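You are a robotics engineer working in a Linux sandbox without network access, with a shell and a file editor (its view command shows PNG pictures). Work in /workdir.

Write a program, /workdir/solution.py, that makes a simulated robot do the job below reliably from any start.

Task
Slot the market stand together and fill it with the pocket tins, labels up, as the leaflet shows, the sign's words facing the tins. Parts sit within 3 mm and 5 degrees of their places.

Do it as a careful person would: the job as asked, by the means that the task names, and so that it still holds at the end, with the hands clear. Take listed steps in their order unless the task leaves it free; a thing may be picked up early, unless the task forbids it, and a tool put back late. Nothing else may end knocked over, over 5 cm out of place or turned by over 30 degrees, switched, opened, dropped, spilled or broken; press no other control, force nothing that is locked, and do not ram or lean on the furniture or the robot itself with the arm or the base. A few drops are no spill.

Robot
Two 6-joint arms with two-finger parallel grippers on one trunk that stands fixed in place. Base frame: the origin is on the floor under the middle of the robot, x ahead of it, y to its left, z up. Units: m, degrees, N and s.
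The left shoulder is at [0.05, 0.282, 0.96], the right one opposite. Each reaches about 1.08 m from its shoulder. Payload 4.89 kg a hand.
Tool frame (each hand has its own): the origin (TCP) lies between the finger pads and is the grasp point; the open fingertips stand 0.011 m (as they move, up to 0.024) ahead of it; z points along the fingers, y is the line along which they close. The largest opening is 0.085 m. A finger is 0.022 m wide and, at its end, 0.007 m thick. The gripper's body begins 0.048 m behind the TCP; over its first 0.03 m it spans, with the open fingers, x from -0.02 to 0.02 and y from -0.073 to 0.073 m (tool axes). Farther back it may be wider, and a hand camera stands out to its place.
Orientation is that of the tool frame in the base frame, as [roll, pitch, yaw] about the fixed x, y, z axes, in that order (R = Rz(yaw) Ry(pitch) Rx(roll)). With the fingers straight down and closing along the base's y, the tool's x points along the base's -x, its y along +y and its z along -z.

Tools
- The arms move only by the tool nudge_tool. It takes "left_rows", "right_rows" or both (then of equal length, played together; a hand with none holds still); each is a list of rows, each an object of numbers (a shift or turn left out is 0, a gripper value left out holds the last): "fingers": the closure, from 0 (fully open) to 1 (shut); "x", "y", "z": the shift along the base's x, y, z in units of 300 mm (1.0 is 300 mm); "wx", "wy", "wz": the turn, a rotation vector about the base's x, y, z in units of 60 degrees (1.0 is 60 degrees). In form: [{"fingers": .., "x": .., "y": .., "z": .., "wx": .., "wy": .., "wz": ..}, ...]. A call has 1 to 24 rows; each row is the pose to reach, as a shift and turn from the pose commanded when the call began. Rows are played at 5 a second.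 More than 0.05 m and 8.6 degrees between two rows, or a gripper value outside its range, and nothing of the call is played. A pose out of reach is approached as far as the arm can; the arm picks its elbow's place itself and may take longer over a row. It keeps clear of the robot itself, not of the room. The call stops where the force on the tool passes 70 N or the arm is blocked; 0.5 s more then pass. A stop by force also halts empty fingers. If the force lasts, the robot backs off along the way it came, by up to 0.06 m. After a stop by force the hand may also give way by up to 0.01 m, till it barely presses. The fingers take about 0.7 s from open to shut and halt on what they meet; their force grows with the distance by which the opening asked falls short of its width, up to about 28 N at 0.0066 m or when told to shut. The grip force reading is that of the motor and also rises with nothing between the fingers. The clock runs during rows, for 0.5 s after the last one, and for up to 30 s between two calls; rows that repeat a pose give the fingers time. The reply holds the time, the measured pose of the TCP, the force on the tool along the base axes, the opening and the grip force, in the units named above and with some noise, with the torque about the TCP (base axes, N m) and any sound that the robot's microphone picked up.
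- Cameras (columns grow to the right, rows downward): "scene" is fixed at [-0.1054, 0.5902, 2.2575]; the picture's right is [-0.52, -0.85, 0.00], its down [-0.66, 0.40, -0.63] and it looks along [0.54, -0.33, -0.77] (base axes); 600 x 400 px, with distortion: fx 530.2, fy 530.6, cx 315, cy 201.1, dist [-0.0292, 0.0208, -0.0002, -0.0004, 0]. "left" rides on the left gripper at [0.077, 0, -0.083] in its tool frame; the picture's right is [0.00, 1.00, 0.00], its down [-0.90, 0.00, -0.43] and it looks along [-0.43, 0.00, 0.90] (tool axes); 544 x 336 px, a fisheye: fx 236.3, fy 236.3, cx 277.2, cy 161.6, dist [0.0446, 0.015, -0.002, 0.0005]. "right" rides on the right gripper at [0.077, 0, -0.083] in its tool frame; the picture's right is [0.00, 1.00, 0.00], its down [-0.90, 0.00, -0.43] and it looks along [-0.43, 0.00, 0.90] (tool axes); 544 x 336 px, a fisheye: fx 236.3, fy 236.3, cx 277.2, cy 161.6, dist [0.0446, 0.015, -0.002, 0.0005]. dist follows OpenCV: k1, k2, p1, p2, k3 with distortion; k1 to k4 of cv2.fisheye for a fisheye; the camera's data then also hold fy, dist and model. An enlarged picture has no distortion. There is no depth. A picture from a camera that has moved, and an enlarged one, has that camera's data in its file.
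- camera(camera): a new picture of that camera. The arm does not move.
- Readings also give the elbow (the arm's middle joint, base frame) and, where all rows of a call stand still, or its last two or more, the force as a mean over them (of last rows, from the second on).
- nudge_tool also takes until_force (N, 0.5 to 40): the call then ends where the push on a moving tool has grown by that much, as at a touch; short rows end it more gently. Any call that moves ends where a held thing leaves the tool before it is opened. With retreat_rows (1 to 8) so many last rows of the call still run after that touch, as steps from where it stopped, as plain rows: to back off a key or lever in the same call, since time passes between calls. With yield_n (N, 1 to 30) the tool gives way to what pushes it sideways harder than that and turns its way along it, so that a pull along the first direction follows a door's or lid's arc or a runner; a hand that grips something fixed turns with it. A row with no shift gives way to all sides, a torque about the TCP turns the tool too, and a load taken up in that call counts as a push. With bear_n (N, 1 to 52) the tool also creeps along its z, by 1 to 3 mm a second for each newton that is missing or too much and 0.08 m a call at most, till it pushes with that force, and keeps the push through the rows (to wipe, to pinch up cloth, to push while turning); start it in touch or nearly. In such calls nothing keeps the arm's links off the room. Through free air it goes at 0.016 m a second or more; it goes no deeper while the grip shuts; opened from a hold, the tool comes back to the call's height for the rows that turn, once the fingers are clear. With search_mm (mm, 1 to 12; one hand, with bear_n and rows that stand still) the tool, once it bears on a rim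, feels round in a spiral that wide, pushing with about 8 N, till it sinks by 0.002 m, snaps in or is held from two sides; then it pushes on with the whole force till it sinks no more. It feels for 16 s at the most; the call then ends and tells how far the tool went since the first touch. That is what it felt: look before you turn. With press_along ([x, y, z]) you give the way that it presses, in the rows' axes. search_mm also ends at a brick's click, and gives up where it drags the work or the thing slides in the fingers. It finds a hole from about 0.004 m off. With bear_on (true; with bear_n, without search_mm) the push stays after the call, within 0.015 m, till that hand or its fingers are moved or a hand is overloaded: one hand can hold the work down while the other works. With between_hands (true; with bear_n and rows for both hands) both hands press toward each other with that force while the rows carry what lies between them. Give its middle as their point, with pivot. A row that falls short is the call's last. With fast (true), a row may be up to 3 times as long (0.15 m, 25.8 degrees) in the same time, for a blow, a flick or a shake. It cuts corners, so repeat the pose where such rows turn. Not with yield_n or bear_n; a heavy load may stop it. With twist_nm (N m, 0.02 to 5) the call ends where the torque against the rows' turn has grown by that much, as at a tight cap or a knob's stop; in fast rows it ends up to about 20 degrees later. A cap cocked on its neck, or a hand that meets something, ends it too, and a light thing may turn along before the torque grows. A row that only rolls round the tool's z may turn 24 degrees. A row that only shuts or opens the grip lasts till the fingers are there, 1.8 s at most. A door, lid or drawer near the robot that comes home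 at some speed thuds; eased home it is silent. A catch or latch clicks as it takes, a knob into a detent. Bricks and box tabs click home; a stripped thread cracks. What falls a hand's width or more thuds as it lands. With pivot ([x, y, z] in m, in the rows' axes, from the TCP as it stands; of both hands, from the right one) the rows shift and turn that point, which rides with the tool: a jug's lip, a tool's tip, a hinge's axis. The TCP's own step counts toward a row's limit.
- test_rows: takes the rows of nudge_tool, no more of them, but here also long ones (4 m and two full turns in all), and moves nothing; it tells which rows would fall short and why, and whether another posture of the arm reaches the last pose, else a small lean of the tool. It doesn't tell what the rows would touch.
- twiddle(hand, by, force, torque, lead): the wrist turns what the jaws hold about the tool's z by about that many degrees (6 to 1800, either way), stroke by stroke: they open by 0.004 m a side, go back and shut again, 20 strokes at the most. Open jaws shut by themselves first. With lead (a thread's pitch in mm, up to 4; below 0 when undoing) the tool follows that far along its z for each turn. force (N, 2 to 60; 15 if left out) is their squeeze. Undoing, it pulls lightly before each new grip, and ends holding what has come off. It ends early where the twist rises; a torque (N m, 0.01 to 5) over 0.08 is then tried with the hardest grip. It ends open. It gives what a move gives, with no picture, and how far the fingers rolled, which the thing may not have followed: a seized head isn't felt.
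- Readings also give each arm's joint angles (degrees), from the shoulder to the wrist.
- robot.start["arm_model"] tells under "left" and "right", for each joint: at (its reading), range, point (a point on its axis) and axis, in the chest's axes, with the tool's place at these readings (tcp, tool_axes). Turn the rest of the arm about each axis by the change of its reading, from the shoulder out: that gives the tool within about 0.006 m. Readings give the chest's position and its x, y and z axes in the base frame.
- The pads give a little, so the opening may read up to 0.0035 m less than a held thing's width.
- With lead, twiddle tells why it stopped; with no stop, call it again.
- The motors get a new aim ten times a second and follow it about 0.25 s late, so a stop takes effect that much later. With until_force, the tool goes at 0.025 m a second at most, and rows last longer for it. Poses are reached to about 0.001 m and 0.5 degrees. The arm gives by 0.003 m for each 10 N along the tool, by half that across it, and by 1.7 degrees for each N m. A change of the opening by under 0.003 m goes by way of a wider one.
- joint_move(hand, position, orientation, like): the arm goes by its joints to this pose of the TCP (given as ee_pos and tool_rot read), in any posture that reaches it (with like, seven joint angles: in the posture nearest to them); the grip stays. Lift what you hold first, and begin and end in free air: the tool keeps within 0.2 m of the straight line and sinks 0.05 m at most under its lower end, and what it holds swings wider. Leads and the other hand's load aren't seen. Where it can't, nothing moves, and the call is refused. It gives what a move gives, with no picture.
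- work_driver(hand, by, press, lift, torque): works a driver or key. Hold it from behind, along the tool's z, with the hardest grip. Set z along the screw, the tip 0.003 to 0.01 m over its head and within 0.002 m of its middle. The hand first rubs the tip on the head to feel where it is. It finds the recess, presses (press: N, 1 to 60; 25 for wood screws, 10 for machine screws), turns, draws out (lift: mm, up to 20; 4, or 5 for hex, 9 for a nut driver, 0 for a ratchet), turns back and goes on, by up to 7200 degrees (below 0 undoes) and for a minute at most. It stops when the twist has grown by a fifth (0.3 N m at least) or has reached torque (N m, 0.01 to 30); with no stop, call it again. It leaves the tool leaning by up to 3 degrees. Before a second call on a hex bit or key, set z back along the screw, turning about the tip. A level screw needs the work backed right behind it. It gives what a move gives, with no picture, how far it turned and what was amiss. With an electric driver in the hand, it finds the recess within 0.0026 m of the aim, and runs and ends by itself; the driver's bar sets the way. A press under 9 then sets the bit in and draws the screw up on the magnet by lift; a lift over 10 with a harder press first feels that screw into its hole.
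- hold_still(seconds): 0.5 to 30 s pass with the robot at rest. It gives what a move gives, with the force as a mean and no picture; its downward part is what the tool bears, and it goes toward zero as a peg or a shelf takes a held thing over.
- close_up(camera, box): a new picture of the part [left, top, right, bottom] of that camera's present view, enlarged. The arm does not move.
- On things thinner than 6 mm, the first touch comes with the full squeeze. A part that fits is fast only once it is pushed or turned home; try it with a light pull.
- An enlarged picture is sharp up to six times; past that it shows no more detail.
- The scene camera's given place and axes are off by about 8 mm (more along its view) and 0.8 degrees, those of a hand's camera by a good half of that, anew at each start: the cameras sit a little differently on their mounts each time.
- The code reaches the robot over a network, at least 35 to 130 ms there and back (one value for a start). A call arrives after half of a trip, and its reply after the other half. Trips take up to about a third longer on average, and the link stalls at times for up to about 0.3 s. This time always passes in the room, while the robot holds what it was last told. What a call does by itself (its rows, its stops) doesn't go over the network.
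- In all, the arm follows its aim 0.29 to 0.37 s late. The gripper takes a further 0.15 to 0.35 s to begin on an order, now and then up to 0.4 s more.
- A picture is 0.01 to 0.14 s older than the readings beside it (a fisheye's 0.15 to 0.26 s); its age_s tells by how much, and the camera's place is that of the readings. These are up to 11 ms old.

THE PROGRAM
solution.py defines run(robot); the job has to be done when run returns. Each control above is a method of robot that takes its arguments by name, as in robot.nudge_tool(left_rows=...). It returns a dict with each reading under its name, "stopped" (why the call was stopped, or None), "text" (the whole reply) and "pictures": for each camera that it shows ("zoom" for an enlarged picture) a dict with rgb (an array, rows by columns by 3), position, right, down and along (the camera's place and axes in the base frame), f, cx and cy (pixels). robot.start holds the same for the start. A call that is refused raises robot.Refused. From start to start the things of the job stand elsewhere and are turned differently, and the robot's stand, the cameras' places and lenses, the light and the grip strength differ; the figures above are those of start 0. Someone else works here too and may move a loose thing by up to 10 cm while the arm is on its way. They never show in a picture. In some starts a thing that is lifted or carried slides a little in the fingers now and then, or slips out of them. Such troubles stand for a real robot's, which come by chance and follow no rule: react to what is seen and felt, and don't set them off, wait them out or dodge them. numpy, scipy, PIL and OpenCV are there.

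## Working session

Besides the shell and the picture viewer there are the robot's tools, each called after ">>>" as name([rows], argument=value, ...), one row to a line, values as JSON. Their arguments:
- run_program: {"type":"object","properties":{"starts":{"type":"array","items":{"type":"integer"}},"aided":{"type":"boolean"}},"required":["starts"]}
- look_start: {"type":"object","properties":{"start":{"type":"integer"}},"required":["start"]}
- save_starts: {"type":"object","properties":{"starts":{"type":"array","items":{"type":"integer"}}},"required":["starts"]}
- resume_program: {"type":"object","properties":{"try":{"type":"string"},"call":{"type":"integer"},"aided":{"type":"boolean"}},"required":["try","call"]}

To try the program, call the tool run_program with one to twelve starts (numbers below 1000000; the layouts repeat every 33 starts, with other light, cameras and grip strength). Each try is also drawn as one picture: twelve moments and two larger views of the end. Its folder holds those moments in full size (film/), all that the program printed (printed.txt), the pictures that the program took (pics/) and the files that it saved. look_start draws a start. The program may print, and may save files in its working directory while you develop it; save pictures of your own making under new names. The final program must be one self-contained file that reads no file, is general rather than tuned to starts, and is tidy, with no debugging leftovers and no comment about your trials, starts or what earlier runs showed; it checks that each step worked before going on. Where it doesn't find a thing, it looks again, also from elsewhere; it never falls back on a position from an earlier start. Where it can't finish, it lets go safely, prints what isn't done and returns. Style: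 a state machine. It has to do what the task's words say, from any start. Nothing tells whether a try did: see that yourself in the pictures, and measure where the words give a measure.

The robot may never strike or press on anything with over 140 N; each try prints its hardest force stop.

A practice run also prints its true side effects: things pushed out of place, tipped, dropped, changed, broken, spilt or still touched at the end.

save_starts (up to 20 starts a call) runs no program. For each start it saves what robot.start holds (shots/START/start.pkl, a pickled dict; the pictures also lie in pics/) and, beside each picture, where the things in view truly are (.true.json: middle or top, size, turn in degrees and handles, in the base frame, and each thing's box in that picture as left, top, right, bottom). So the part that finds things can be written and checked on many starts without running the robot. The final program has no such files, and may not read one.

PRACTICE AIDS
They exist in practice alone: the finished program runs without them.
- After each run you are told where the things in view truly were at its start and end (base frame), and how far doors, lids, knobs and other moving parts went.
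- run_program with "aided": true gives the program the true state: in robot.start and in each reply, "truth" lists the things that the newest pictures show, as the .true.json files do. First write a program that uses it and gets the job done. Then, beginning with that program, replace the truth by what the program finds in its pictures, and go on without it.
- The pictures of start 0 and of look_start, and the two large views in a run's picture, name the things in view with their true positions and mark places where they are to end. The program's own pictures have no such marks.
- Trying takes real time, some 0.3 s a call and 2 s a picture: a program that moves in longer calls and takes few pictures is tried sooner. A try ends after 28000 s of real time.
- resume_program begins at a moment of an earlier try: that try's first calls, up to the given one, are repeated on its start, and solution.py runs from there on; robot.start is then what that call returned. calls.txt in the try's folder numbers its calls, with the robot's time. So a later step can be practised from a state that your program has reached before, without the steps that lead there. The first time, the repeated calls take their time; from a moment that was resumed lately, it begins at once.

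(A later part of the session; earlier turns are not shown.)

```bash
cd /workdir; cat src/c_arm.py
```

```text
# ---------------------------------------------------------------- the arms

LINK_RADIUS = 0.062
ROWS_PER_CALL = 21
SETTLED = 1.4 * MM


class Halted(Exception):
    """A move through free air was stopped."""

    def __init__(self, arm, reason):
        super().__init__(reason)
        self.arm = arm


@functools.lru_cache(maxsize=None)
def hand_skin(opening_mm):
    boxes = np.vstack([gripper_boxes(opening_mm * MM), CAMERA_BOXES])
    fine = boxes[:, 1, 2] > -0.01
    return np.vstack([skin(boxes[fine], 5 * MM), skin(boxes[~fine], 13 * MM)])


def bare_hand(opening):
    """Points on the hand, in the tool frame."""
    return hand_skin(round(opening / MM))


def loaded_hand(shape, grip):
    """Points on the hand and on the thing that it holds, in the tool frame."""
    return np.vstack([bare_hand(shape.grip_width), carry(inverse(grip), shape.skin)])


def steps(start, end, length=0.04, angle=7.5):
    """Poses along the straight way from start (left out) to end."""
    distance, degrees = gap_between(start, end)
    count = max(1, int(np.ceil(max(distance / length, degrees / angle))))
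    move, rotation = end[:3, 3] - start[:3, 3], rotation_between(start, end)
    return [placed(twist(np.r_[0, 0, 0, part * rotation]) @ start, start[:3, 3] + part * move)
            for part in np.arange(1, count + 1) / count]


class Arm:
    """One arm with its hand's camera. Each arm keeps its own measure of where the desk frame is."""

    def __init__(self, robot, name):
        def length(vector, axis):
            return np.linalg.norm(np.cross(vector, axis))

        self.robot, self.name, self.reading = robot, name, robot.start
        model, chest = robot.start["arm_model"][name], np.array(robot.start["chest position"])
        joints, tcp = np.array(model["point"]), np.array(model["tcp"])
        across, fingers = np.array(model["axis"][1]), np.array(model["tool_axes"][2])
        self.base = chest + joints[0]
        self.upper, self.fore = length(joints[3] - joints[1], across), length(joints[4] - joints[3], across)
        self.link, self.hand = length(joints[6] - joints[5], fingers), (tcp - joints[5]) @ fingers
        self.offset = (joints[5] - joints[0]) @ across
        self.lens = {key: value for key, value in robot.start["pictures"][name].items() if key != "rgb"}
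        self.lens_size = np.array(np.shape(robot.start["pictures"][name]["rgb"])[1::-1])
        self.aim = self.measured()
        self.mount = inverse(self.aim) @ camera_pose(self.lens)
        self.eye, self.desk, self.calibrated = self.mount, np.eye(4), False

    # What the arm reads.

    def read(self, key):
        return np.array(self.reading[f"{self.name}_{key}"], float)

    def measured(self):
        return placed(turn("xyz", self.read("tool_rot")), self.read("ee_pos"))

    @property
    def pose(self):
        return inverse(self.desk) @ self.measured()

    @property
    def target(self):
        """The pose that the arm was last told to take."""
        return inverse(self.desk) @ self.aim

    @property
    def opening(self):
        return float(np.clip(self.read("grip_width"), 0, FULL_OPENING))

    @property
    def force(self):
        return self.read("force") @ self.desk[:3, :3]

    # Where the arm can go.

    def outward(self, position):
        """The level direction from the arm's base to a position."""
        direction = (position - carry(inverse(self.desk), self.base)) * (1, 1, 0)
        return direction / np.linalg.norm(direction)

    def bearing(self, position):
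        x, y, _ = self.outward(position)
        return np.degrees(np.arctan2(y, x))

    def posture(self, pose):
        """The reach left to spare at a pose (below zero if it can't be taken), and points along the links."""
        x, y, z, position = (self.desk @ pose)[:3].T
        wrist = position - self.hand * z - self.base
        radius = max(np.hypot(*wrist[:2]), 0.2)
        angle = np.arctan2(wrist[1], wrist[0]) - np.arcsin(self.offset / radius)
        across = np.array([-np.sin(angle), np.cos(angle), 0])
        link = np.cross(z, across)
        bend = np.linalg.norm(link) + 1e-9
        link /= bend
        end = wrist - self.link * link - self.offset * across
        span = np.linalg.norm(end)
        spare = self.upper + self.fore - span
        if spare < 0 or span < 0.25 or bend < 0.3 or abs(np.arctan2(link @ y, -link @ x)) > np.radians(168):
            return min(spare, -MM), None
        along = (self.upper ** 2 - self.fore ** 2 + span ** 2) / (2 * span)
        elbow = (along * end + np.sqrt(self.upper ** 2 - along ** 2) * np.cross(end, across)) / span
        links = np.vstack([np.linspace(elbow, end, 6), np.linspace(end, wrist - self.link * link, 3)[1:], wrist])
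        return spare, carry(inverse(self.desk), links + self.base)

    def room(self, pose, bulk, solids):
        """The spare reach, and the clearance of the links and of the hand's bulk (points in the tool frame)."""
        spare, links = self.posture(pose)
        if spare < SPARE_REACH:
            return spare, -1.0
        return spare, min(clearance(carry(pose, bulk), solids), clearance(links, solids, 0.1) - LINK_RADIUS)

    def route(self, start, goal, bulk, solids, margin=0.018):
        """Corners of a clear way to the goal, the lowest that is found; None if there is none."""
        ends = [(end[:3, 3], self.room(end, bulk, solids)[1]) for end in (start, goal)]

        def clear(a, b):
            for pose in steps(a, b, 0.015, 5)[::-1]:
                needed = min(margin, *(max(free, -0.05) - 1.5 * MM + 0.2 * np.linalg.norm(pose[:3, 3] - at) for at, free in ends))
                if self.room(pose, bulk, solids)[1] < needed:
                    return False
            return True

        def raised(pose, height, pull):
            return shift(*(max(height - pose[2, 3], 0) * UP - pull * self.outward(pose[:3, 3]))) @ pose

        if self.posture(goal)[0] < SPARE_REACH:
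            return None
        if clear(start, goal):
            return [goal]
        lowest = min(start[2, 3], goal[2, 3])
        for height in lowest + np.array([0.03, 0.06, 0.09, 0.12, 0.16, 0.2, 0.25, 0.3]):
            pulls = (0, 0.03, 0.07, 0.14)
            firsts = [p for p in (raised(start, height, pull) for pull in pulls) if clear(start, p)]
            lasts = [p for p in (raised(goal, height, pull) for pull in pulls) if firsts and clear(goal, p)]
            for first, last in itertools.product(firsts, lasts):
                if clear(first, last):
                    return [first, last, goal]
            for first, last in itertools.product(firsts[-1:], lasts[-1:]):
                middle = (first[:3, 3] + last[:3, 3]) / 2
                neutral = placed(hand_pose(self.bearing(middle), 20), middle)
                if clear(first, neutral) and clear(neutral, last):
                    return [first, neutral, last, goal]
        return self.route(start, goal, bulk, solids, margin / 2) if margin > 0.005 else None

    def vantages(self, point, heading, tilt, distance, bulk, solids):
        """Free poses from which the camera looks at a point, beginning with the nearest to the one asked for."""
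        aside = np.cross(self.outward(point), UP)
        changes = itertools.product((0, 0.04, 0.08, 0.13), (0, -20, 20, -40, 40), range(0, 50, 7))
        for farther, swing, lean in sorted(changes, key=lambda change: np.abs(change) @ (250, 0.6, 1)):
            pose = twist(np.r_[0, 0, 0, np.radians(lean) * aside]) @ hand_pose(heading + swing, tilt)
            pose = placed(pose, point - carry(pose @ self.eye, (0, 0, distance + farther)))
            spare, free = self.room(pose, bulk, solids)
            if spare > 0.015 and free > 0.02 and (pose @ self.eye)[2, 2] < -0.4:
                yield pose

    # Moving.

    def play(self, poses, opening=None, **options):
        """Play poses as rows; gives the reason if the move was stopped. The fingers narrow first, or widen last."""
        grips = [{}] * len(poses)
        if opening is not None:
            first = len(poses) - 3 if opening > self.opening else 0
            grips[first:] = [{"fingers": float(np.clip(1 - opening / FULL_OPENING, 0, 1))}] * len(poses[first:])
        for first in range(0, len(poses), ROWS_PER_CALL):
            aims = [self.desk @ pose for pose in poses[first:first + ROWS_PER_CALL]]
            moves = [np.r_[(aim - self.aim)[:3, 3] / 0.3, np.degrees(rotation_between(self.aim, aim)) / 60] for aim in aims]
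            rows = [dict(zip(("x", "y", "z", "wx", "wy", "wz"), move.tolist()), **grip)
                    for move, grip in zip(moves, grips[first:])]
            self.reading = self.robot.nudge_tool(**{f"{self.name}_rows": rows}, **options)
            stopped = self.reading["stopped"]
            if stopped:
                self.aim = self.stopped_aim([self.aim, *aims], stopped)
                return stopped
            self.aim = aims[-1]
        return None

    def stopped_aim(self, aims, reason):
        """What the arm is told to hold after a stop: a pose on the rows' line, or else the one it has."""
        measured = self.measured()
        if "row's line" not in reason:
            return measured
        line = [pose for a, b in zip(aims, aims[1:]) for pose in [a, *steps(a, b, 0.2 * MM, 0.1)]]
        return min(line, key=lambda pose: gap_between(pose, measured)[0])

    def follow(self, corners, opening=None, length=0.04):
        """Go through free air by these corners and come to rest."""
        poses = [self.target]
        for corner in corners:
            poses += steps(poses[-1], corner, length)
            poses.append(corner)
        stopped = self.play(poses[1:] + [corners[-1]], opening)
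        if stopped:
            raise Halted(self, stopped)

    def creep(self, *corners):
        """A short, slow move, after which the order held is checked against where the hand is; gives the miss."""
        self.follow(corners, length=0.006)
        miss = gap_between(self.aim, self.measured())[0]
        share = 0.3 if miss < SETTLED else 0.85
        change = twist(np.r_[0, 0, 0, 0.3 * rotation_between(self.aim, self.measured())])
        self.aim = placed(change @ self.aim, ((1 - share) * self.aim + share * self.measured())[:3, 3])
        return miss

    def settle(self, goal):
        """Creep to a pose in free air, again if the hand ends up beside it."""
        for _ in range(3):
            if self.creep(goal) < SETTLED:
                break

    def feel(self, goal, force, length):
        """Move toward a goal until something resists; tells whether something did."""
        return self.play(steps(self.target, goal, length, 1) + [goal], until_force=force)

    def set_fingers(self, opening):
        self.play([self.target] * 3, opening)

    # Looking.

    def look(self, points):
        """An enlarged picture that holds these points."""
        local = carry(inverse(self.pose @ self.eye), points)
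        flat = np.clip(local[:, :2] / np.maximum(local[:, 2:], 0.02), -1.3, 1.3)
        half = np.clip(np.ptp(flat, axis=0).max() / 2 + 0.04, 0.2, 1.1)
        u, v = np.clip((flat.min(0) + flat.max(0)) / 2, (half - 1.4, -0.6), (1.4 - half, 0.6))
        corners = distort(self.lens, np.array([[u - half, v, 1], [u + half, v, 1]]))
        box = [corners[0, 0], corners[:, 1].mean() - 8, corners[1, 0], corners[:, 1].mean() + 8]
        picture = self.robot.close_up(camera=self.name, box=[int(round(b)) for b in box])["pictures"]["zoom"]
        return View(picture, inverse(self.desk) @ camera_pose(picture) @ inverse(self.mount), self.eye, self.opening)

    def calibrate(self, sightings, plinth):
        """Find the camera's true seat and the desk frame from views of the plinth, each with its pose as fitted."""
        matches = []
        for view, pose in sightings:
            index, found, normals, strength, _ = view.match(PLINTH, pose, 0.8 * MM)
            seen = strength > 0
            matches.append((view, PLINTH.points[index[seen]], found[seen], normals[seen]))

        def changes(x):
            return self.mount @ twist(x[:6]), twist(np.r_[x[6:9], 0, 0, x[9]])

        def errors(x):
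            eye, desk = changes(x)
            parts = [x[:6] / 0.02]
            for view, points, found, normals in matches:
                local = carry(inverse(view.tool @ eye) @ desk @ plinth, points)
                parts.append(np.sum((view.centre + view.f * local[:, :2] / local[:, 2:] - found) * normals, 1))
            return np.concatenate(parts)

        rough = least_squares(errors, np.zeros(10), x_scale=0.01).x
        result = least_squares(errors, rough, x_scale=0.01, loss="cauchy", f_scale=0.4)
        self.calibrated = np.median(np.abs(result.fun)) < 0.6
        log(self.name, "calibration", result.x[:3] * 1e3, np.degrees(result.x[3:6]), "residual %.2f" % np.median(np.abs(result.fun)))  #dev
        if self.calibrated:
            self.eye, desk = changes(result.x)
            self.desk = self.desk @ desk
```

```bash
cd /workdir; cat src/d_world.py src/e_plan.py
```

```text
# ---------------------------------------------------------------- what stands on the desk

ROOM = [Solid(boxes_mm(box)) for box in (
    (-240, 560, -610, 620, -60, -22),  # the desk
    (-700, 560, -700, -625, -60, 900),  # the wall beside it
    (-700, 560, 620, 900, -60, 150),  # the counter on its other side
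    (195, 560, -300, 250, -22, 40), (210, 560, -300, 250, -22, 270))]  # the leaflet
UNSEEN = Solid(boxes_mm((-240, 200, -610, 620, -22, 140)))
LOW_THINGS = Solid(boxes_mm((-240, 200, -610, 620, -22, 8)))
OTHER_HAND = boxes_mm((-60, 100, -80, 80, -320, 20), (-80, 170, -80, 80, -320, -170))
RACK = boxes_mm((-78, -52, -14, 14, 0, 13), (52, 78, -14, 14, 0, 13))
FIXTURES = {  # what a part comes on, in the part's frame
    SIDE: (RACK, boxes_mm((-140, 132, -71, 211, -9, 0))),
    SIGN: (RACK, boxes_mm((-136, 136, -19, 263, -9, 0))),
    SHELF: (boxes_mm((-64, -51, -45, 45, -8, 0), (51, 64, -45, 45, -8, 0)),)}
SPOTS = [(-0.03, -0.40), (-0.03, -0.20), (-0.10, 0.03), (0.0, 0.28)]
MORE_SPOTS = [(-0.14, -0.48), (0.08, -0.48), (0.08, -0.25), (-0.14, -0.25), (-0.14, 0.0), (0.05, 0.0),
              (-0.12, 0.22), (0.08, 0.22), (0.0, 0.42)]
SPINS = {SIDE: (0,), SHELF: (0, 180), SIGN: (0,), TIN: range(0, 360, 15)}  # turns that leave a thing the same
REST_Z = {SIDE: MAT_Z, SHELF: MAT_Z + 8 * MM, SIGN: MAT_Z}


class Thing:
    def __init__(self, shape, pose, colour=None):
        self.shape, self.pose, self.colour = shape, pose, colour
        self.place = None

    @property
    def solid(self):
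        return Solid(self.shape.boxes, self.pose)

    @property
    def middle(self):
        return carry(self.pose, self.shape.middle)

    def outline(self, margin=0.0):
        return carry(self.pose, corners_of(self.shape.boxes, margin))


class Place:
    """Where a thing belongs: on the plinth, or on what fills the places below it."""

    def __init__(self, name, shape, spot, depth, below=(), colour=None):
        self.name, self.shape, self.spot, self.depth = name, shape, spot, depth
        self.below, self.colour, self.thing, self.tries = below, colour, None, 0

    @property
    def rise(self):
        """How much too high a thing lies that has not gone in."""
        return NOTCH if self.shape is SIGN else self.depth

    def home(self):
        points = [carry(place.thing.pose, self.spot) for place in self.below]
        if self.shape is SIDE:
            return self.below[0].thing.pose @ shift(*self.spot)
        if self.shape is TIN:
            return shift(*points[0])
        x, y, _ = points[1] - points[0]
        return shift(*np.mean(points, axis=0)) @ turn("z", np.degrees(np.arctan2(y, x)))

    def holds(self, pose):
        """Whether a thing at this pose sits here."""
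        home = self.home()
        distance = np.linalg.norm(carry(pose, self.shape.middle) - carry(home, self.shape.middle))
        angle = min(gap_between(pose, home @ turn("z", spin))[1] for spin in SPINS[self.shape])
        return distance < 3 * MM and (tilt_of(pose) < 4.5 if self.shape.round else angle < 2.5)

    def fill(self, thing):
        thing.pose = placed(thing.pose, [*thing.pose[:2, 3], self.home()[2, 3]])
        thing.place, self.thing = self, thing

    def empty(self):
        self.thing.place, self.thing = None, None


class Rest(Place):
    """A spot at which a thing is set down for the time being."""

    def __init__(self, shape, pose):
        super().__init__("rest", shape, pose, 13 * MM if shape in (SIDE, SIGN) else 2 * MM)

    def home(self):
        return self.spot


def places_on(plinth):
    """The places in the leaflet's order."""
    ground = Place("plinth", PLINTH, None, 0)
    ground.thing = plinth
    sides = [Place(f"{name} side", SIDE, (GROOVE_X, y, -GROOVE_DEPTH), GROOVE_DEPTH, [ground])
             for name, y in (("left", GROOVE_Y), ("right", -GROOVE_Y))]
    shelves = [Place(f"{name} shelf", SHELF, (x, 0, z), TAB_HEIGHT, sides)
               for name, (x, z) in zip(("lowest", "middle", "top"), TABS)]
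    tins = [Place(f"{colour} tin {number}", TIN, (x, 0, POCKET_FLOOR), 11 * MM - POCKET_FLOOR, [shelf], colour)
            for colour, shelf in zip(ROW_COLOURS, shelves) for number, x in enumerate(POCKETS, 1)]
    return sides + shelves + tins + [Place("sign", SIGN, (FORK_X, 0, SIGN_SEAT), FORK_TOP - SIGN_SEAT, sides)]


def label_of(pose, view, solids=()):
    """Which salve the label at this pose stands for; None if no printed label is seen there."""
    x, y = np.mgrid[-16:17:1.0, -16:17:1.0].reshape(2, -1)
    points = carry(pose, np.c_[x, y, np.full_like(x, 19)][np.hypot(x, y) < 16.5] * MM)
    points = points[view.shows(points, solids)]
    if len(points) < 300:
        return None
    colours = view.colours(points)
    r, g, b = np.median(colours, axis=0)
    darkest = colours[:, np.argmin((r, g, b))]
    printed = (np.percentile(darkest, 96) - np.median(darkest)) / max(r, g, b)
    log("label", pose[:3, 3] * 1e3, (r, g, b), "printed %.2f" % printed, level=2)  #dev
    if printed < 0.1:
        return None
    return "lavender" if b > g else "comfrey" if g > r else "calendula"


def faced(pose, view):
    """The sign's pose, turned round if need be so that its lettered green face is where the view shows it."""
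    x, z = np.mgrid[-78:79:4.0, 21:54:4.0].reshape(2, -1)
    side = np.sign(carry(inverse(pose), view.camera[:3, 3])[1])
    points = carry(pose, np.c_[x, np.full_like(x, 3 * side), z] * MM)
    points = points[view.shows(points)]
    if len(points) < 60:
        return pose
    r, g, _ = np.percentile(view.colours(points), 30, axis=0)
    log("sign face", side, r, g)  #dev
    return pose if (g > r) == (side < 0) else pose @ turn("z", 180)


class Desk:
    """The things that have been seen, and the fixtures that hold them."""

    def __init__(self):
        self.plinth = Thing(PLINTH, np.eye(4))
        self.things, self.fixtures = [], []
        self.places, self.surveyed = places_on(self.plinth), False

    def solids(self, *without):
        return [thing.solid for thing in [self.plinth, *self.things] if thing not in without]

    def loose(self, shape, colour=None):
        return [t for t in self.things if t.shape is shape and not t.place and colour in (None, t.colour)]

    def count(self, shape, colour=None):
        return sum(t.shape is shape and colour in (None, t.colour) for t in self.things)

    def missing(self):
        wanted = [(SIDE, None, 2), (SHELF, None, 3), (SIGN, None, 1)] + [(TIN, c, 3) for c in ROW_COLOURS]
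        return {shape for shape, colour, number in wanted if self.count(shape, colour) < number}

    def move_stand(self, pose):
        """The plinth is at this pose, and what is on it has gone along."""
        change = pose @ inverse(self.plinth.pose)
        for thing in [self.plinth] + [thing for thing in self.things if thing.place]:
            thing.pose = change @ thing.pose

    def is_free(self, shape, pose):
        """Whether a thing could be at this pose without being inside a known one."""
        core = shape.middle + 0.8 * (shape.skin - shape.middle)
        return clearance(carry(pose, core), self.solids()) > 0

    def add(self, thing):
        if not self.surveyed:
            self.fixtures += [Solid(boxes, thing.pose) for boxes in FIXTURES.get(thing.shape, ())]
        self.things.append(thing)

    def refind(self, thing, view):
        """The best fit of a thing near where it was last seen."""
        guesses, sigma = [thing.pose], (5, 5, 3, 1, 1, 3)
        if thing.shape is TIN:
            sigma, at = (5, 5, 8, 15, 15, 0), thing.pose[:2, 3]
            guesses += [guess for z in thing.pose[2, 3] + np.array([-0.006, 0.006])
                        for guess in scan(TIN, [shift(z=z)], [view], at - 0.014, at + 0.014, 2 * MM, 1)]
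        fits = [fit_pose(thing.shape, guess, [view], sigma, 4 * MM, self.solids(thing)) for guess in guesses]
        return max(fits, key=lambda fit: fit.count)

    def notice(self, shape, view, spot, radius):
        """Add the things of this shape that a view shows near a spot."""
        front = -0.24 if shape is TIN else -0.21
        low, high = np.maximum(spot[:2] - radius, (front, -0.6)), np.minimum(spot[:2] + radius, (0.2, 0.6))
        if shape is TIN:
            turns, sigma = [shift(z=z) for z in (DESK_Z, MAT_Z)], (5, 5, 4, 8, 8, 0)
            guesses = scan(shape, turns, [view], low, high, 2.5 * MM, 24)
        else:
            headings = range(-180, 180, 3) if self.surveyed else range(-12, 13, 3)
            turns, sigma = [shift(z=REST_Z[shape]) @ turn("z", a) for a in headings], (5, 5, 3, 0.5, 0.3, 3)
            guesses = scan(shape, turns, [view], low, high, 4 * MM, 8)
        for _ in range(2):
            fits = [fit_pose(shape, guess, [view], sigma, 4 * MM, self.solids()) for guess in guesses
                    if self.is_free(shape, guess)]
            known = len(self.things)
            for fit in sorted(fits, key=lambda fit: -fit.count):
                log("candidate", shape.name, ps(fit.pose), "%.2f" % fit.support, fit.count, level=2)  #dev
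                if not fit.good(0.62, 30 if shape is TIN else 100) or not self.is_free(shape, fit.pose):
                    continue
                colour = label_of(fit.pose, view, self.solids()) if shape is TIN else None
                if colour or shape is not TIN:
                    self.add(Thing(shape, fit.pose, colour))
                    log("found", shape.name, colour or "", ps(fit.pose), "%.2f" % fit.support, fit.count)  #dev
            if len(self.things) == known or shape is TIN:
                break


# ---------------------------------------------------------------- choosing a grasp

STANDOFF = 0.05  # how far back along the fingers the hand waits before it goes in
LIFT = 0.04
HOVER = 0.022  # how high over its place's mouth a thing is brought
PLAY = {SIDE: 0.018, SHELF: 0.012, SIGN: 0.02, TIN: 0.016}  # how much wider than the thing the hand opens
RELEASE_PLAY = 0.007
LEAN_COST = 2.0
LEANS = {SIDE: (0,), SHELF: (0, 2, 4, 6), SIGN: (0, 2, 4, 6, 7, 8, 9, 10, 12, 14), TIN: (0,)}


def back(tool, distance):
    return tool @ shift(z=-distance)


def grip_options(shape):
    """Ways to hold a thing: what each costs, and the tool's pose in the thing's frame."""
    tip = fingertip(shape.grip_width)
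    for heading, tilt in itertools.product((0, 180), range(-65, 66, 5)):
        hand, sine, cosine = hand_pose(heading, tilt), abs(np.sin(np.radians(tilt))), np.cos(np.radians(tilt))
        if shape is TIN and heading == 0 and abs(tilt) <= 45:
            edge = np.clip(0.2 * tilt, -6, 6) * MM
            for cost, height in ((0, 7 * MM), (3, 11 * MM)):
                height += (11 * MM - abs(edge)) * sine
                yield cost + 0.1 * abs(tilt - 10), shift(z=height) @ hand @ shift(-edge, 0, -tip)
        elif shape is SIDE and abs(tilt) <= 45:
            yield 0.1 * abs(tilt - 15), shift(26 * MM, 0, 82 * MM) @ hand
        elif shape is SHELF and heading == 0 and abs(tilt) <= 55:
            for x in (0, -15, 15, -30, 30):
                yield 0.1 * (abs(tilt) + abs(x)), shift(x * MM, 0, tip * cosine + 11 * MM * sine - 4 * MM) @ hand
        elif shape is SIGN:
            for x, z in itertools.product(range(-100, 101, 20), (46, 52, 58)):
                yield 0.06 * (abs(tilt) + abs(x)) + 0.2 * (z - 46), shift(x * MM, 0, z * MM) @ hand


@functools.lru_cache(maxsize=None)
def grips(shape):
    """The grips in which only the pads touch the thing, cheapest first."""
    hand, own = bare_hand(shape.grip_width + 0.012), [Solid(shape.boxes)]
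    options = [(cost, grip) for cost, grip in grip_options(shape) if clearance(carry(grip, hand), own) > 3 * MM]
    return sorted(options, key=lambda option: option[0])


def centred(shape, grip):
    """A grip once the fingers have shut: they centre the thing, and its y axis is the line along which they close."""
    if shape.round:
        grip = turn("z", -heading_of(grip)) @ grip
    closing = grip[:3, 1] * np.sign(grip[1, 1])
    return placed(twist(np.r_[0, 0, 0, np.cross(closing, (0, 1, 0))]) @ grip, grip[:3, 3] * (1, 0, 1))


def leaning(place, lean):
    """A place's pose, tipped toward the robot about the line at which the thing enters."""
    home = place.home()
    pivot = home[:3, 3] + (14 * MM if place.shape is SIGN else 5 * MM) * UP
    return shift(*pivot) @ turn("y", -lean) @ shift(*-pivot) @ home


def strain(arm, poses, opening, solids):
    """What it costs the arm to pass these poses, the first being the one at work; infinite if it can't."""
    if any(arm.posture(pose)[0] < SPARE_REACH + 2 * MM for pose in poses):
        return np.inf
    rooms = []
    for pose in poses:
        rooms.append(arm.room(pose, bare_hand(opening), solids))
        if rooms[-1][1] < 0.8 * MM:
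            return np.inf
    spares, frees = np.array(rooms).T
    twisted = abs(wrap(heading_of(poses[0]) - arm.bearing(poses[0][:3, 3])))
    return (120 * max(0, 0.04 - spares.min()) + 1500 * max(0, 0.006 - frees[1:].min()) + 30 * (0.03 - frees[-1])
            + 0.01 * twisted)


def best_pick(arm, thing, grip, solids):
    """The cost and the tool's pose of the best way to take a thing with this grip."""
    options = []
    for spin in SPINS[thing.shape]:
        tool = thing.pose @ turn("z", spin) @ grip
        poses = [tool, back(tool, 0.008), back(tool, 0.025), back(tool, STANDOFF), shift(z=LIFT) @ tool]
        options.append((strain(arm, poses, thing.shape.grip_width + PLAY[thing.shape], solids), tool))
    return min(options, key=lambda option: option[0])


def best_put(arm, place, grip, solids):
    """The cost and the thing's pose of the best way to fill a place with this grip."""
    best = np.inf, place.home()
    for lean, spin in itertools.product(LEANS[place.shape], SPINS[place.shape]):
        if LEAN_COST * lean < best[0]:
            seat = leaning(place, lean) @ turn("z", spin)
            tool = seat @ grip
            poses = [tool, back(tool, 0.008), shift(z=place.depth + HOVER) @ tool, back(tool, STANDOFF)]
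            cost = LEAN_COST * lean + strain(arm, poses, place.shape.grip_width + RELEASE_PLAY, solids)
            best = min(best, (cost, seat), key=lambda option: option[0])
    return best


def plan_grasp(arm, thing, place, solids, limit=np.inf):
    """The cost and the tool's pose of the best grasp for bringing a thing to a place, if any costs under the limit."""
    best = None
    for cost, grip in grips(thing.shape):
        if cost < limit:
            more, tool = best_pick(arm, thing, grip, solids)
            cost += more
        if cost < limit:
            cost += best_put(arm, place, grip, solids)[0]
        if cost < limit:
            limit, best = cost, tool
    return limit, best


def next_aim(misses, slack):
    """The sideways offset at which a thing most likely goes in, given those at which it did not."""
    cell = 0.2 * MM
    grid = np.stack(np.meshgrid(*[np.arange(-15, 16) * cell] * 2, indexing="ij"), -1)
    belief = (1 + np.sum((grid / (0.7 * MM + 0.6 * np.array(slack))) ** 2, 2)) ** -3.0
    for miss in misses:
        belief *= 1 - 0.8 * np.exp(-np.sum(((grid - miss) / slack) ** 4, 2))
    spread = np.hypot(0.6 * np.array(slack), 0.3 * MM) / cell
    chance = cv2.GaussianBlur(belief, (0, 0), spread[1], sigmaY=spread[0], borderType=cv2.BORDER_CONSTANT)
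    return grid[np.unravel_index(chance.argmax(), chance.shape)]
```

```bash
cd /workdir; cat src/f_job.py
```

```text
# ---------------------------------------------------------------- the job

SLACK = {SIDE: (0.7 * MM, 0.45 * MM), SHELF: (2 * MM, 0.65 * MM), TIN: (1.5 * MM, 1.5 * MM), SIGN: (1.5 * MM, 0.8 * MM)}
PECKS = 7  # tries to get a thing in between two looks at it
MOST_TRIES = 8


class State(enum.Enum):
    FIND_PLINTH = enum.auto()
    CALIBRATE = enum.auto()
    SURVEY = enum.auto()
    CHOOSE = enum.auto()
    SEARCH = enum.auto()
    INSPECT = enum.auto()
    APPROACH = enum.auto()
    GRASP = enum.auto()
    CARRY = enum.auto()
    ALIGN = enum.auto()
    SEAT = enum.auto()
    RELEASE = enum.auto()
    VERIFY = enum.auto()
    RECOVER = enum.auto()
    REVIEW = enum.auto()
    FINISH = enum.auto()
    DONE = enum.auto()


class Job:
    def __init__(self, robot):
        self.robot = robot
        self.arms = [Arm(robot, name) for name in ("left", "right")]
        self.desk = Desk()
        self.state = State.FIND_PLINTH
        self.arm = self.place = self.thing = None  # who takes what where
        self.grip = None  # the tool's pose in the thing's frame
        self.origin = self.seat_pose = None  # the thing's pose where it was taken, and relative to its place's home
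        self.sighting = self.last_seen = None
        self.holding, self.misses, self.doubted, self.looks, self.halts = False, [], [], 0, 0

    def step(self):
        try:
            self.state = getattr(self, self.state.name.lower())()
        except Halted as halt:
            log("HALTED", halt)  #dev
            self.arm, self.state = halt.arm, State.RECOVER

    # Getting about.

    def other(self, arm):
        return self.arms[1 - self.arms.index(arm)]

    def nearest_arms(self, point):
        return sorted(self.arms, key=lambda arm: np.linalg.norm(carry(arm.desk, point) - arm.base))

    def carries(self, arm):
        return self.holding and arm is self.arm

    def bulk(self, arm, opening=FULL_OPENING):
        return loaded_hand(self.thing.shape, self.grip) if self.carries(arm) else bare_hand(opening)

    def obstacles(self, arm, *without):
        without += (self.thing,) if self.holding else ()
        solids = [*ROOM, Solid(OTHER_HAND, self.other(arm).pose), *self.desk.fixtures, *self.desk.solids(*without)]
        return solids if self.desk.surveyed else solids + [UNSEEN]

    def travel(self, arm, goal, opening=FULL_OPENING):
        bulk = self.bulk(arm, min(opening, arm.opening))
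        corners = arm.route(arm.target, goal, bulk, self.obstacles(arm) + [LOW_THINGS])
        if corners and self.carries(arm):
            arm.follow(corners, length=0.03)
        elif corners:
            arm.follow(corners, opening)
        return bool(corners)

    def park(self, arm):
        position = arm.base + (0.38, 0.6 * arm.offset, 0.14)
        goal = inverse(arm.desk) @ placed(hand_pose(0, 0), position)
        return gap_between(arm.pose, goal)[0] < 0.01 or self.travel(arm, goal)

    def view(self, arm, point, swing, tilt, distance, radius):
        """Look at the surroundings of a point, from a side given by swing; None if the arm can't get there."""
        if not self.carries(self.other(arm)):
            self.park(self.other(arm))
        poses = arm.vantages(point, arm.bearing(point) + swing, tilt, distance, self.bulk(arm), self.obstacles(arm))
        if not any(self.travel(arm, pose) for pose in itertools.islice(poses, 3)):
            return None
        axes = (arm.pose @ arm.eye)[:3, :2].T
        return arm.look(point + radius * np.vstack([axes, -axes]))

    # Finding the way round the desk.

    def sight_plinth(self, arm, swing, tilt, distance, slack, depths=(0,)):
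        """A view of the plinth and its pose there, if it is within slack of where it is thought to be."""
        pose = self.desk.plinth.pose
        view = self.view(arm, pose[:3, 3], swing, tilt, distance, 0.165 + slack / 2)
        if view is None:
            return None
        headings, at = np.arange(-5, 5.1, 2.5) if slack < 0.1 else np.arange(-45, 46, 3), pose[:2, 3]
        guesses = [guess for z in depths for guess in
                   scan(PLINTH, [shift(z=z) @ turn("z", heading_of(pose) + a) for a in headings], [view],
                        at - slack - 0.01, at + slack + 0.01, 4 * MM, 1)]
        solids = self.desk.solids(self.desk.plinth)
        fits = [fit_pose(PLINTH, guess, [view], (10, 10, 20, 1, 1, 3), 5 * MM, solids) for guess in guesses]
        fit = max(fits, key=lambda fit: fit.count, default=None)
        log(arm.name, "plinth", fit and (ps(fit.pose), round(fit.support, 2), fit.count))  #dev
        return (view, fit.pose) if fit and fit.good(0.6, 100) else None

    def follow_stand(self, arm):
        """Look for the plinth anew, in case it was moved; tells whether it was found."""
        for swing in (0, -40, 40):
            sighting = self.sight_plinth(arm, swing, 0, 0.42, 0.12)
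            if sighting:
                self.desk.move_stand(shift(*sighting[1][:2, 3]) @ turn("z", heading_of(sighting[1])))
                return True
        return False

    def find_plinth(self):
        pictures = list(self.robot.start["pictures"].values())
        for _ in range(3):
            for rough in spot_plinth(pictures):
                for arm in self.arms:
                    arm.desk = rough
                arm = self.nearest_arms(np.zeros(3))[0]
                sighting = self.sight_plinth(arm, 0, 0, 0.44, 0.072, np.arange(-0.072, 0.073, 0.012))
                if sighting:
                    for arm in self.arms:
                        arm.desk = rough @ placed(turn("z", heading_of(sighting[1])), sighting[1][:3, 3])
                    return State.CALIBRATE
            for arm in self.arms:
                self.park(arm)
            pictures = [self.robot.camera(camera=name)["pictures"][name] for name in ("scene", "left", "right")]
        return State.FINISH

    def calibrate(self):
        for arm in self.nearest_arms(np.zeros(3)):
            if arm.calibrated or np.linalg.norm(arm.desk[:2, 3] - arm.base[:2]) > 1.03:
                continue
            sightings = []
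            for swing, tilt, distance in 2 * [(-55, 0, 0.32), (0, -18, 0.3), (55, 0, 0.32), (0, 22, 0.34),
                                              (-30, 15, 0.36), (30, 15, 0.36)]:
                sighting = self.sight_plinth(arm, swing, tilt, distance, 0.024, np.arange(-0.024, 0.025, 0.012))
                if sighting and gap_between(sighting[1], self.desk.plinth.pose)[0] < 0.02:
                    sightings.append(sighting)
                elif self.follow_stand(arm):
                    sightings = []
                if len(sightings) >= 4:
                    arm.calibrate(sightings[-4:], self.desk.plinth.pose)
                if arm.calibrated:
                    break
            log(arm.name, "desk", ps(arm.desk))  #dev
        return State.SURVEY if any(arm.calibrated for arm in self.arms) else State.FINISH

    def scout(self, spot, swing, distance=0.37):
        """Look down on a spot of the desk for the things that are missing."""
        point = np.array([*spot, MAT_Z])
        views = (self.view(arm, point, swing, -5, distance, 0.62 * distance)
                 for arm in self.nearest_arms(point) if arm.calibrated)
        view = next(filter(None, views), None)
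        for shape in (SIDE, SIGN, SHELF, TIN):
            if view and shape in self.desk.missing():
                self.desk.notice(shape, view, point, 0.26 if shape is TIN else 0.16)

    def survey(self):
        for spot in SPOTS[::-1] if self.arms[0].pose[0, 3] > self.arms[1].pose[0, 3] else SPOTS:
            self.scout(spot, 0)
        self.desk.surveyed = True
        return State.CHOOSE

    def search(self):
        """Look for what is missing: first where it was last seen, then all over the desk."""
        wanted, known = (self.place.shape, self.place.colour), len(self.desk.loose(self.place.shape, self.place.colour))
        near = [] if self.last_seen is None else [(self.last_seen[:2], swing) for swing in (0, -50, 50)]
        swing = (0, -45, 45)[self.place.tries % 3]
        for spot, swing in near + [(spot, swing) for spot in MORE_SPOTS]:
            self.scout(spot, swing, 0.33)
            if len(self.desk.loose(*wanted)) > known:
                break
        self.last_seen = None
        return State.CHOOSE

    def lose_track(self):
        self.last_seen = self.thing.middle
        self.desk.things.remove(self.thing)
        return State.SEARCH

    # Taking a thing.

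    def choose(self):
        self.place = next((place for place in self.desk.places if not place.thing), None)
        if self.place is None:
            return State.REVIEW
        self.place.tries += 1
        if self.place.tries > MOST_TRIES:
            return State.FINISH
        best, last_arm = np.inf, self.arm
        for thing in self.desk.loose(self.place.shape, self.place.colour):
            for arm in self.nearest_arms(thing.middle):
                reach = np.linalg.norm((carry(arm.desk, thing.middle) - arm.base)[:2])
                extra = 0.6 * (arm is not last_arm) + 12 * max(0, reach - 0.7)
                extra += 25 * (0.6 - abs(thing.pose[1, 3])) * (thing.shape is SHELF)
                if arm.calibrated:
                    cost, tool = plan_grasp(arm, thing, self.place, self.obstacles(arm, thing), best - extra)
                    if tool is not None:
                        best, self.arm, self.thing, self.grip = cost + extra, arm, thing, inverse(thing.pose) @ tool
        log(self.place.name, "cost %.1f" % best, best < np.inf and (self.arm.name, ps(self.thing.pose), ps(self.grip)))  #dev
        return State.INSPECT if best < np.inf else State.SEARCH

    def inspect(self):
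        """Look at the thing from one side, and settle on the grasp."""
        arm, thing = self.arm, self.thing
        facing = wrap(heading_of(thing.pose @ self.grip) - arm.bearing(thing.middle))
        swing = facing - np.copysign(45, facing)
        small = thing.shape is TIN
        view = self.view(arm, thing.middle, swing, 10, 0.19 if small else 0.28, 0.08 if small else 0.14)
        fit = view and self.desk.refind(thing, view)
        log("inspect", fit and (ps(fit.pose), round(fit.support, 2), fit.count))  #dev
        if not fit or not fit.good() or (small and label_of(fit.pose, view) != thing.colour):
            return self.lose_track()
        thing.pose, self.sighting = faced(fit.pose, view) if thing.shape is SIGN else fit.pose, view
        if self.place.holds(thing.pose):
            self.place.fill(thing)
            return State.CHOOSE
        self.desk.notice(TIN, view, thing.middle, 0.1)
        _, tool = plan_grasp(arm, thing, self.place, self.obstacles(arm, thing))
        if tool is None:
            return State.CHOOSE
        self.grip = inverse(thing.pose) @ tool
        return State.APPROACH

    def approach(self):
        arm, thing = self.arm, self.thing
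        if not self.travel(arm, back(thing.pose @ self.grip, STANDOFF), thing.shape.grip_width + PLAY[thing.shape]):
            return State.CHOOSE
        view = arm.look(thing.outline(0.01))
        sigma = (3, 3, 3, 6, 6, 0) if thing.shape is TIN else (3, 3, 3, 1, 1, 2)
        fit = fit_pose(thing.shape, thing.pose, [self.sighting, view], sigma, 2 * MM, self.desk.solids(thing))
        log("approach", ps(fit.pose), np.round(fit.shares, 2) * 100, fit.count, ps(self.grip))  #dev
        if not fit.good():
            return self.lose_track()
        thing.pose = fit.pose
        return State.GRASP

    def grasps_it(self):
        return abs(self.arm.opening - self.thing.shape.grip_width) < 3.5 * MM

    def grasp(self):
        arm, thing = self.arm, self.thing
        tool = thing.pose @ self.grip
        arm.settle(back(tool, 0.03))
        stopped = arm.feel(tool, 6, 0.004)
        log("grasp", stopped, ps(inverse(tool) @ arm.pose), arm.force)  #dev
        if gap_between(arm.pose, tool)[0] < 3 * MM:
            arm.set_fingers(0)
            log("closed", arm.opening * 1e3, arm.read("grip_force"), arm.force)  #dev
            self.holding = self.grasps_it()
        if not self.holding:
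            self.withdraw(PLAY[thing.shape])
            return self.lose_track()
        self.grip = centred(thing.shape, inverse(thing.pose) @ arm.pose)
        self.origin, self.looks = arm.pose @ inverse(self.grip), 0
        arm.follow([shift(z=LIFT) @ arm.target], length=0.008)
        log("lifted", arm.opening * 1e3, arm.force)  #dev
        return State.CARRY

    def withdraw(self, play):
        self.arm.set_fingers(self.thing.shape.grip_width + play)
        self.holding = False
        self.arm.follow([back(self.arm.target, STANDOFF)], length=0.015)

    # Putting it in its place.

    def over_place(self, height):
        """The tool's pose that holds the thing this high over its place."""
        return shift(z=height) @ self.place.home() @ self.seat_pose @ self.grip

    def put_back(self):
        if isinstance(self.place, Rest):
            return State.FINISH
        self.place, self.looks = Rest(self.thing.shape, self.origin), 0
        return State.CARRY

    def carry(self):
        arm, place = self.arm, self.place
        if not self.grasps_it():
            return State.RECOVER
        cost, seat = best_put(arm, place, self.grip, self.obstacles(arm))
        self.seat_pose, self.misses = inverse(place.home()) @ seat, []
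        log("carry", place.name, round(cost, 1), ps(self.seat_pose))  #dev
        possible = cost < np.inf or isinstance(place, Rest)
        return State.ALIGN if possible and self.travel(arm, self.over_place(place.depth + HOVER)) else self.put_back()

    def refit_grip(self, views):
        """Find whether the thing has slid or swivelled between the pads."""
        thing, tool, solids = self.thing, views[0].tool, self.desk.solids(self.thing)
        sigma = (3, 0.4, 3, 0.3, 4, 0.3)
        fit = fit_pose(thing.shape, tool @ inverse(self.grip), views, sigma, 1.2 * MM, solids)
        if fit.support < 0.78:
            slides = itertools.product((0, -0.005, 0.005), (0, -0.004, -0.008, -0.013), range(-24, 25, 6))
            guesses = [tool @ turn("y", swivel) @ inverse(shift(x, 0, -z) @ self.grip) for x, z, swivel in slides]
            other = max((fit_pose(thing.shape, guess, views, sigma, 3 * MM, solids) for guess in guesses),
                        key=lambda fit: fit.count * fit.support)
            fit = other if other.support > fit.support + 0.15 else fit
        distance, angle = gap_between(fit.pose, tool @ inverse(self.grip))
        log("in hand", ps(self.grip @ inverse(tool) @ fit.pose), np.round(fit.shares, 2) * 100, fit.count)  #dev
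        if fit.good(0.65, 20) and (thing.shape is not TIN or distance > 3 * MM or angle > 5):
            self.grip, thing.pose = inverse(fit.pose) @ tool, fit.pose

    def refit_supports(self, views):
        """Find where the things under the place now are; tells whether the views bear them out."""
        found = not self.place.below
        for support in (below.thing for below in self.place.below):
            sigma = (1, 1, 0, 0.4, 0, 0.2) if support.shape is SIDE else (1, 1, 0, 0, 0, 0.3)
            fit = fit_pose(support.shape, support.pose, views, sigma, 2 * MM, self.desk.solids(support))
            log("  support", ps(inverse(support.pose) @ fit.pose), np.round(fit.shares, 2) * 100, fit.count)  #dev
            if fit.good():
                support.pose = fit.pose
            found |= fit.good() or support is not self.desk.plinth
        return found

    def align(self):
        """Look at the thing over its place, and bring it close above."""
        arm, other, thing, place = self.arm, self.other(self.arm), self.thing, self.place
        if not self.grasps_it():
            return State.RECOVER
        self.looks += 1
        if self.looks > 12 or (len(self.misses) >= 4 * PECKS and not isinstance(place, Rest)):
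            return self.put_back()
        thing.pose, before = arm.pose @ inverse(self.grip), self.over_place(0)
        views = [arm.look(np.vstack([thing.outline(0.03), carry(place.home(), thing.shape.skin)]))]
        if thing.shape is SIGN and other.calibrated:  # its own hand sees the sign only edge on
            views += filter(None, [self.view(other, thing.middle - 0.02 * UP, 0, 30, 0.36, 0.14)])
        self.refit_grip(views)
        if not self.refit_supports(views) and self.looks == 1 and self.follow_stand(arm):
            return State.CARRY
        distance, angle = gap_between(before, self.over_place(0))
        if distance > 4 * MM or angle > 3:
            return State.CARRY
        arm.settle(self.over_place(place.depth + 4 * MM))
        return State.SEAT

    def seat(self):
        """Lower the thing till it touches; while that is on its place's rim, lift it a little and try beside."""
        arm, place = self.arm, self.place
        height, seated = place.depth + 2.5 * MM, 4 * MM if place.shape is TIN else 3 * MM
        if place.shape is SIGN and tilt_of(self.seat_pose) > 3:
            seated = 10.5 * MM  # leaning, it wedges once its notches have taken, and slides home when let go
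        for _ in range(PECKS):
            aside = shift(*next_aim(self.misses, SLACK[place.shape]))
            if self.misses:
                lifted = max(arm.target[2, 3], self.over_place(height)[2, 3])
                arm.creep(placed(arm.target, [*arm.target[:2, 3], lifted]), aside @ self.over_place(height))
            arm.feel(aside @ self.over_place(-3 * MM), 4, 1.5 * MM)
            offset = (arm.pose - self.over_place(0))[:3, 3]
            if seated < offset[2] < place.depth - 4 * MM:
                arm.feel(shift(z=-offset[2] - 3 * MM) @ arm.target, 8, 1.5 * MM)
                offset = (arm.pose - self.over_place(0))[:3, 3]
            log("peck", aside[:2, 3] * 1e3, offset * 1e3, np.degrees(rotation_between(self.over_place(0), arm.pose)), arm.force)  #dev
            if not self.grasps_it():
                return State.RECOVER
            if offset[2] < seated:
                return State.RELEASE
            self.misses.append(offset[:2])
            height = offset[2] + 2.5 * MM
        if place.shape in (TIN, SHELF) and (len(self.misses) > PECKS or isinstance(place, Rest)):
            return State.RELEASE  # it lies steady where it is, and can be taken up again
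        arm.creep(shift(z=place.depth + HOVER / 2 - offset[2]) @ arm.target)
        return State.ALIGN

    def release(self):
        self.thing.pose = self.arm.pose @ inverse(self.grip)
        self.withdraw(RELEASE_PLAY)
        return State.CHOOSE if isinstance(self.place, Rest) else State.VERIFY

    def verify(self):
        arm, thing, place = self.arm, self.thing, self.place
        small, solids = thing.shape is TIN, self.desk.solids(thing)
        upright = place.home() @ turn("z", heading_of(self.seat_pose))
        guesses = [upright, placed(upright, thing.pose[:3, 3])]
        guesses += [shift(z=place.rise / 2) @ upright @ turn("y", roll) for roll in (-4, 4)] + [shift(z=place.rise) @ upright]
        views = [arm.look(thing.outline(0.02))]
        for swing in (None, 0, 50) if small else (0, 50):
            view = swing is not None and self.view(arm, thing.middle, swing, 15, *((0.19, 0.05) if small else (0.3, 0.14)))
            views += [view] if view else []
            fits = [fit_pose(thing.shape, guess, views, (3, 3, 3, 5, 5, 0 if small else 2), 4 * MM, solids) for guess in guesses]
            fit = max(fits, key=lambda fit: fit.count)
            log("verify", ps(inverse(place.home()) @ fit.pose), np.round(fit.shares, 2) * 100, fit.count)  #dev
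            if fit.good(0.5) and place.holds(fit.pose):
                thing.pose = fit.pose
                place.fill(thing)
                return State.CHOOSE
        if not fit.good(0.5):
            return self.lose_track()
        thing.pose = fit.pose
        return State.CHOOSE

    # When things go wrong, and the end.

    def recover(self):
        """After a move was stopped or a thing was lost: back off, and see what the hand still holds."""
        arm = self.arm
        self.halts += 1
        lost = self.holding and not self.grasps_it()
        if lost:
            self.thing.pose, self.holding = arm.pose @ inverse(self.grip), False
        arm.play(steps(arm.target, shift(z=0.03) @ arm.target, 0.01))
        if self.halts > 12:
            return State.FINISH
        if lost:
            return self.lose_track()
        if not self.desk.surveyed:
            return State.CALIBRATE
        return State.CARRY if self.holding else State.CHOOSE

    def review(self):
        """Look the whole stand over once more."""
        point = carry(self.desk.plinth.pose, (0, 0, 0.07))
        views = [view for view in (self.view(self.arm, point, swing, 20, 0.33, 0.17) for swing in (-20, 20)) if view]
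        doubted = []
        for place in self.desk.places:
            thing = place.thing
            sigma = (2, 2, 2, 3, 3, 0 if thing.shape is TIN else 1)
            fit = fit_pose(thing.shape, thing.pose, views, sigma, 2 * MM, self.desk.solids(thing))
            log("review", place.name, ps(inverse(place.home()) @ fit.pose), np.round(fit.shares, 2) * 100, fit.count, place.holds(fit.pose), level=2 - (fit.support < 0.6 or not place.holds(fit.pose)))  #dev
            if fit.shares and (max(fit.shares) < 0.45 or not place.holds(fit.pose)):
                doubted.append(place)
        self.doubted = [place for place in doubted if place.shape in (SIDE, SHELF)]
        for place in doubted:
            if place not in self.doubted:
                place.empty()
        return State.FINISH if doubted == self.doubted else State.CHOOSE

    def finish(self):
        if self.holding:
            self.withdraw(RELEASE_PLAY)
        for arm in self.arms:
            self.park(arm)
        undone = [place.name for place in self.desk.places if not place.thing or place in self.doubted]
        print("Not done: " + ", ".join(undone) if undone else "The stand is assembled and filled.")
        return State.DONE


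def run(robot):
    job = Job(robot)
    while job.state is not State.DONE:
        job.step()
```

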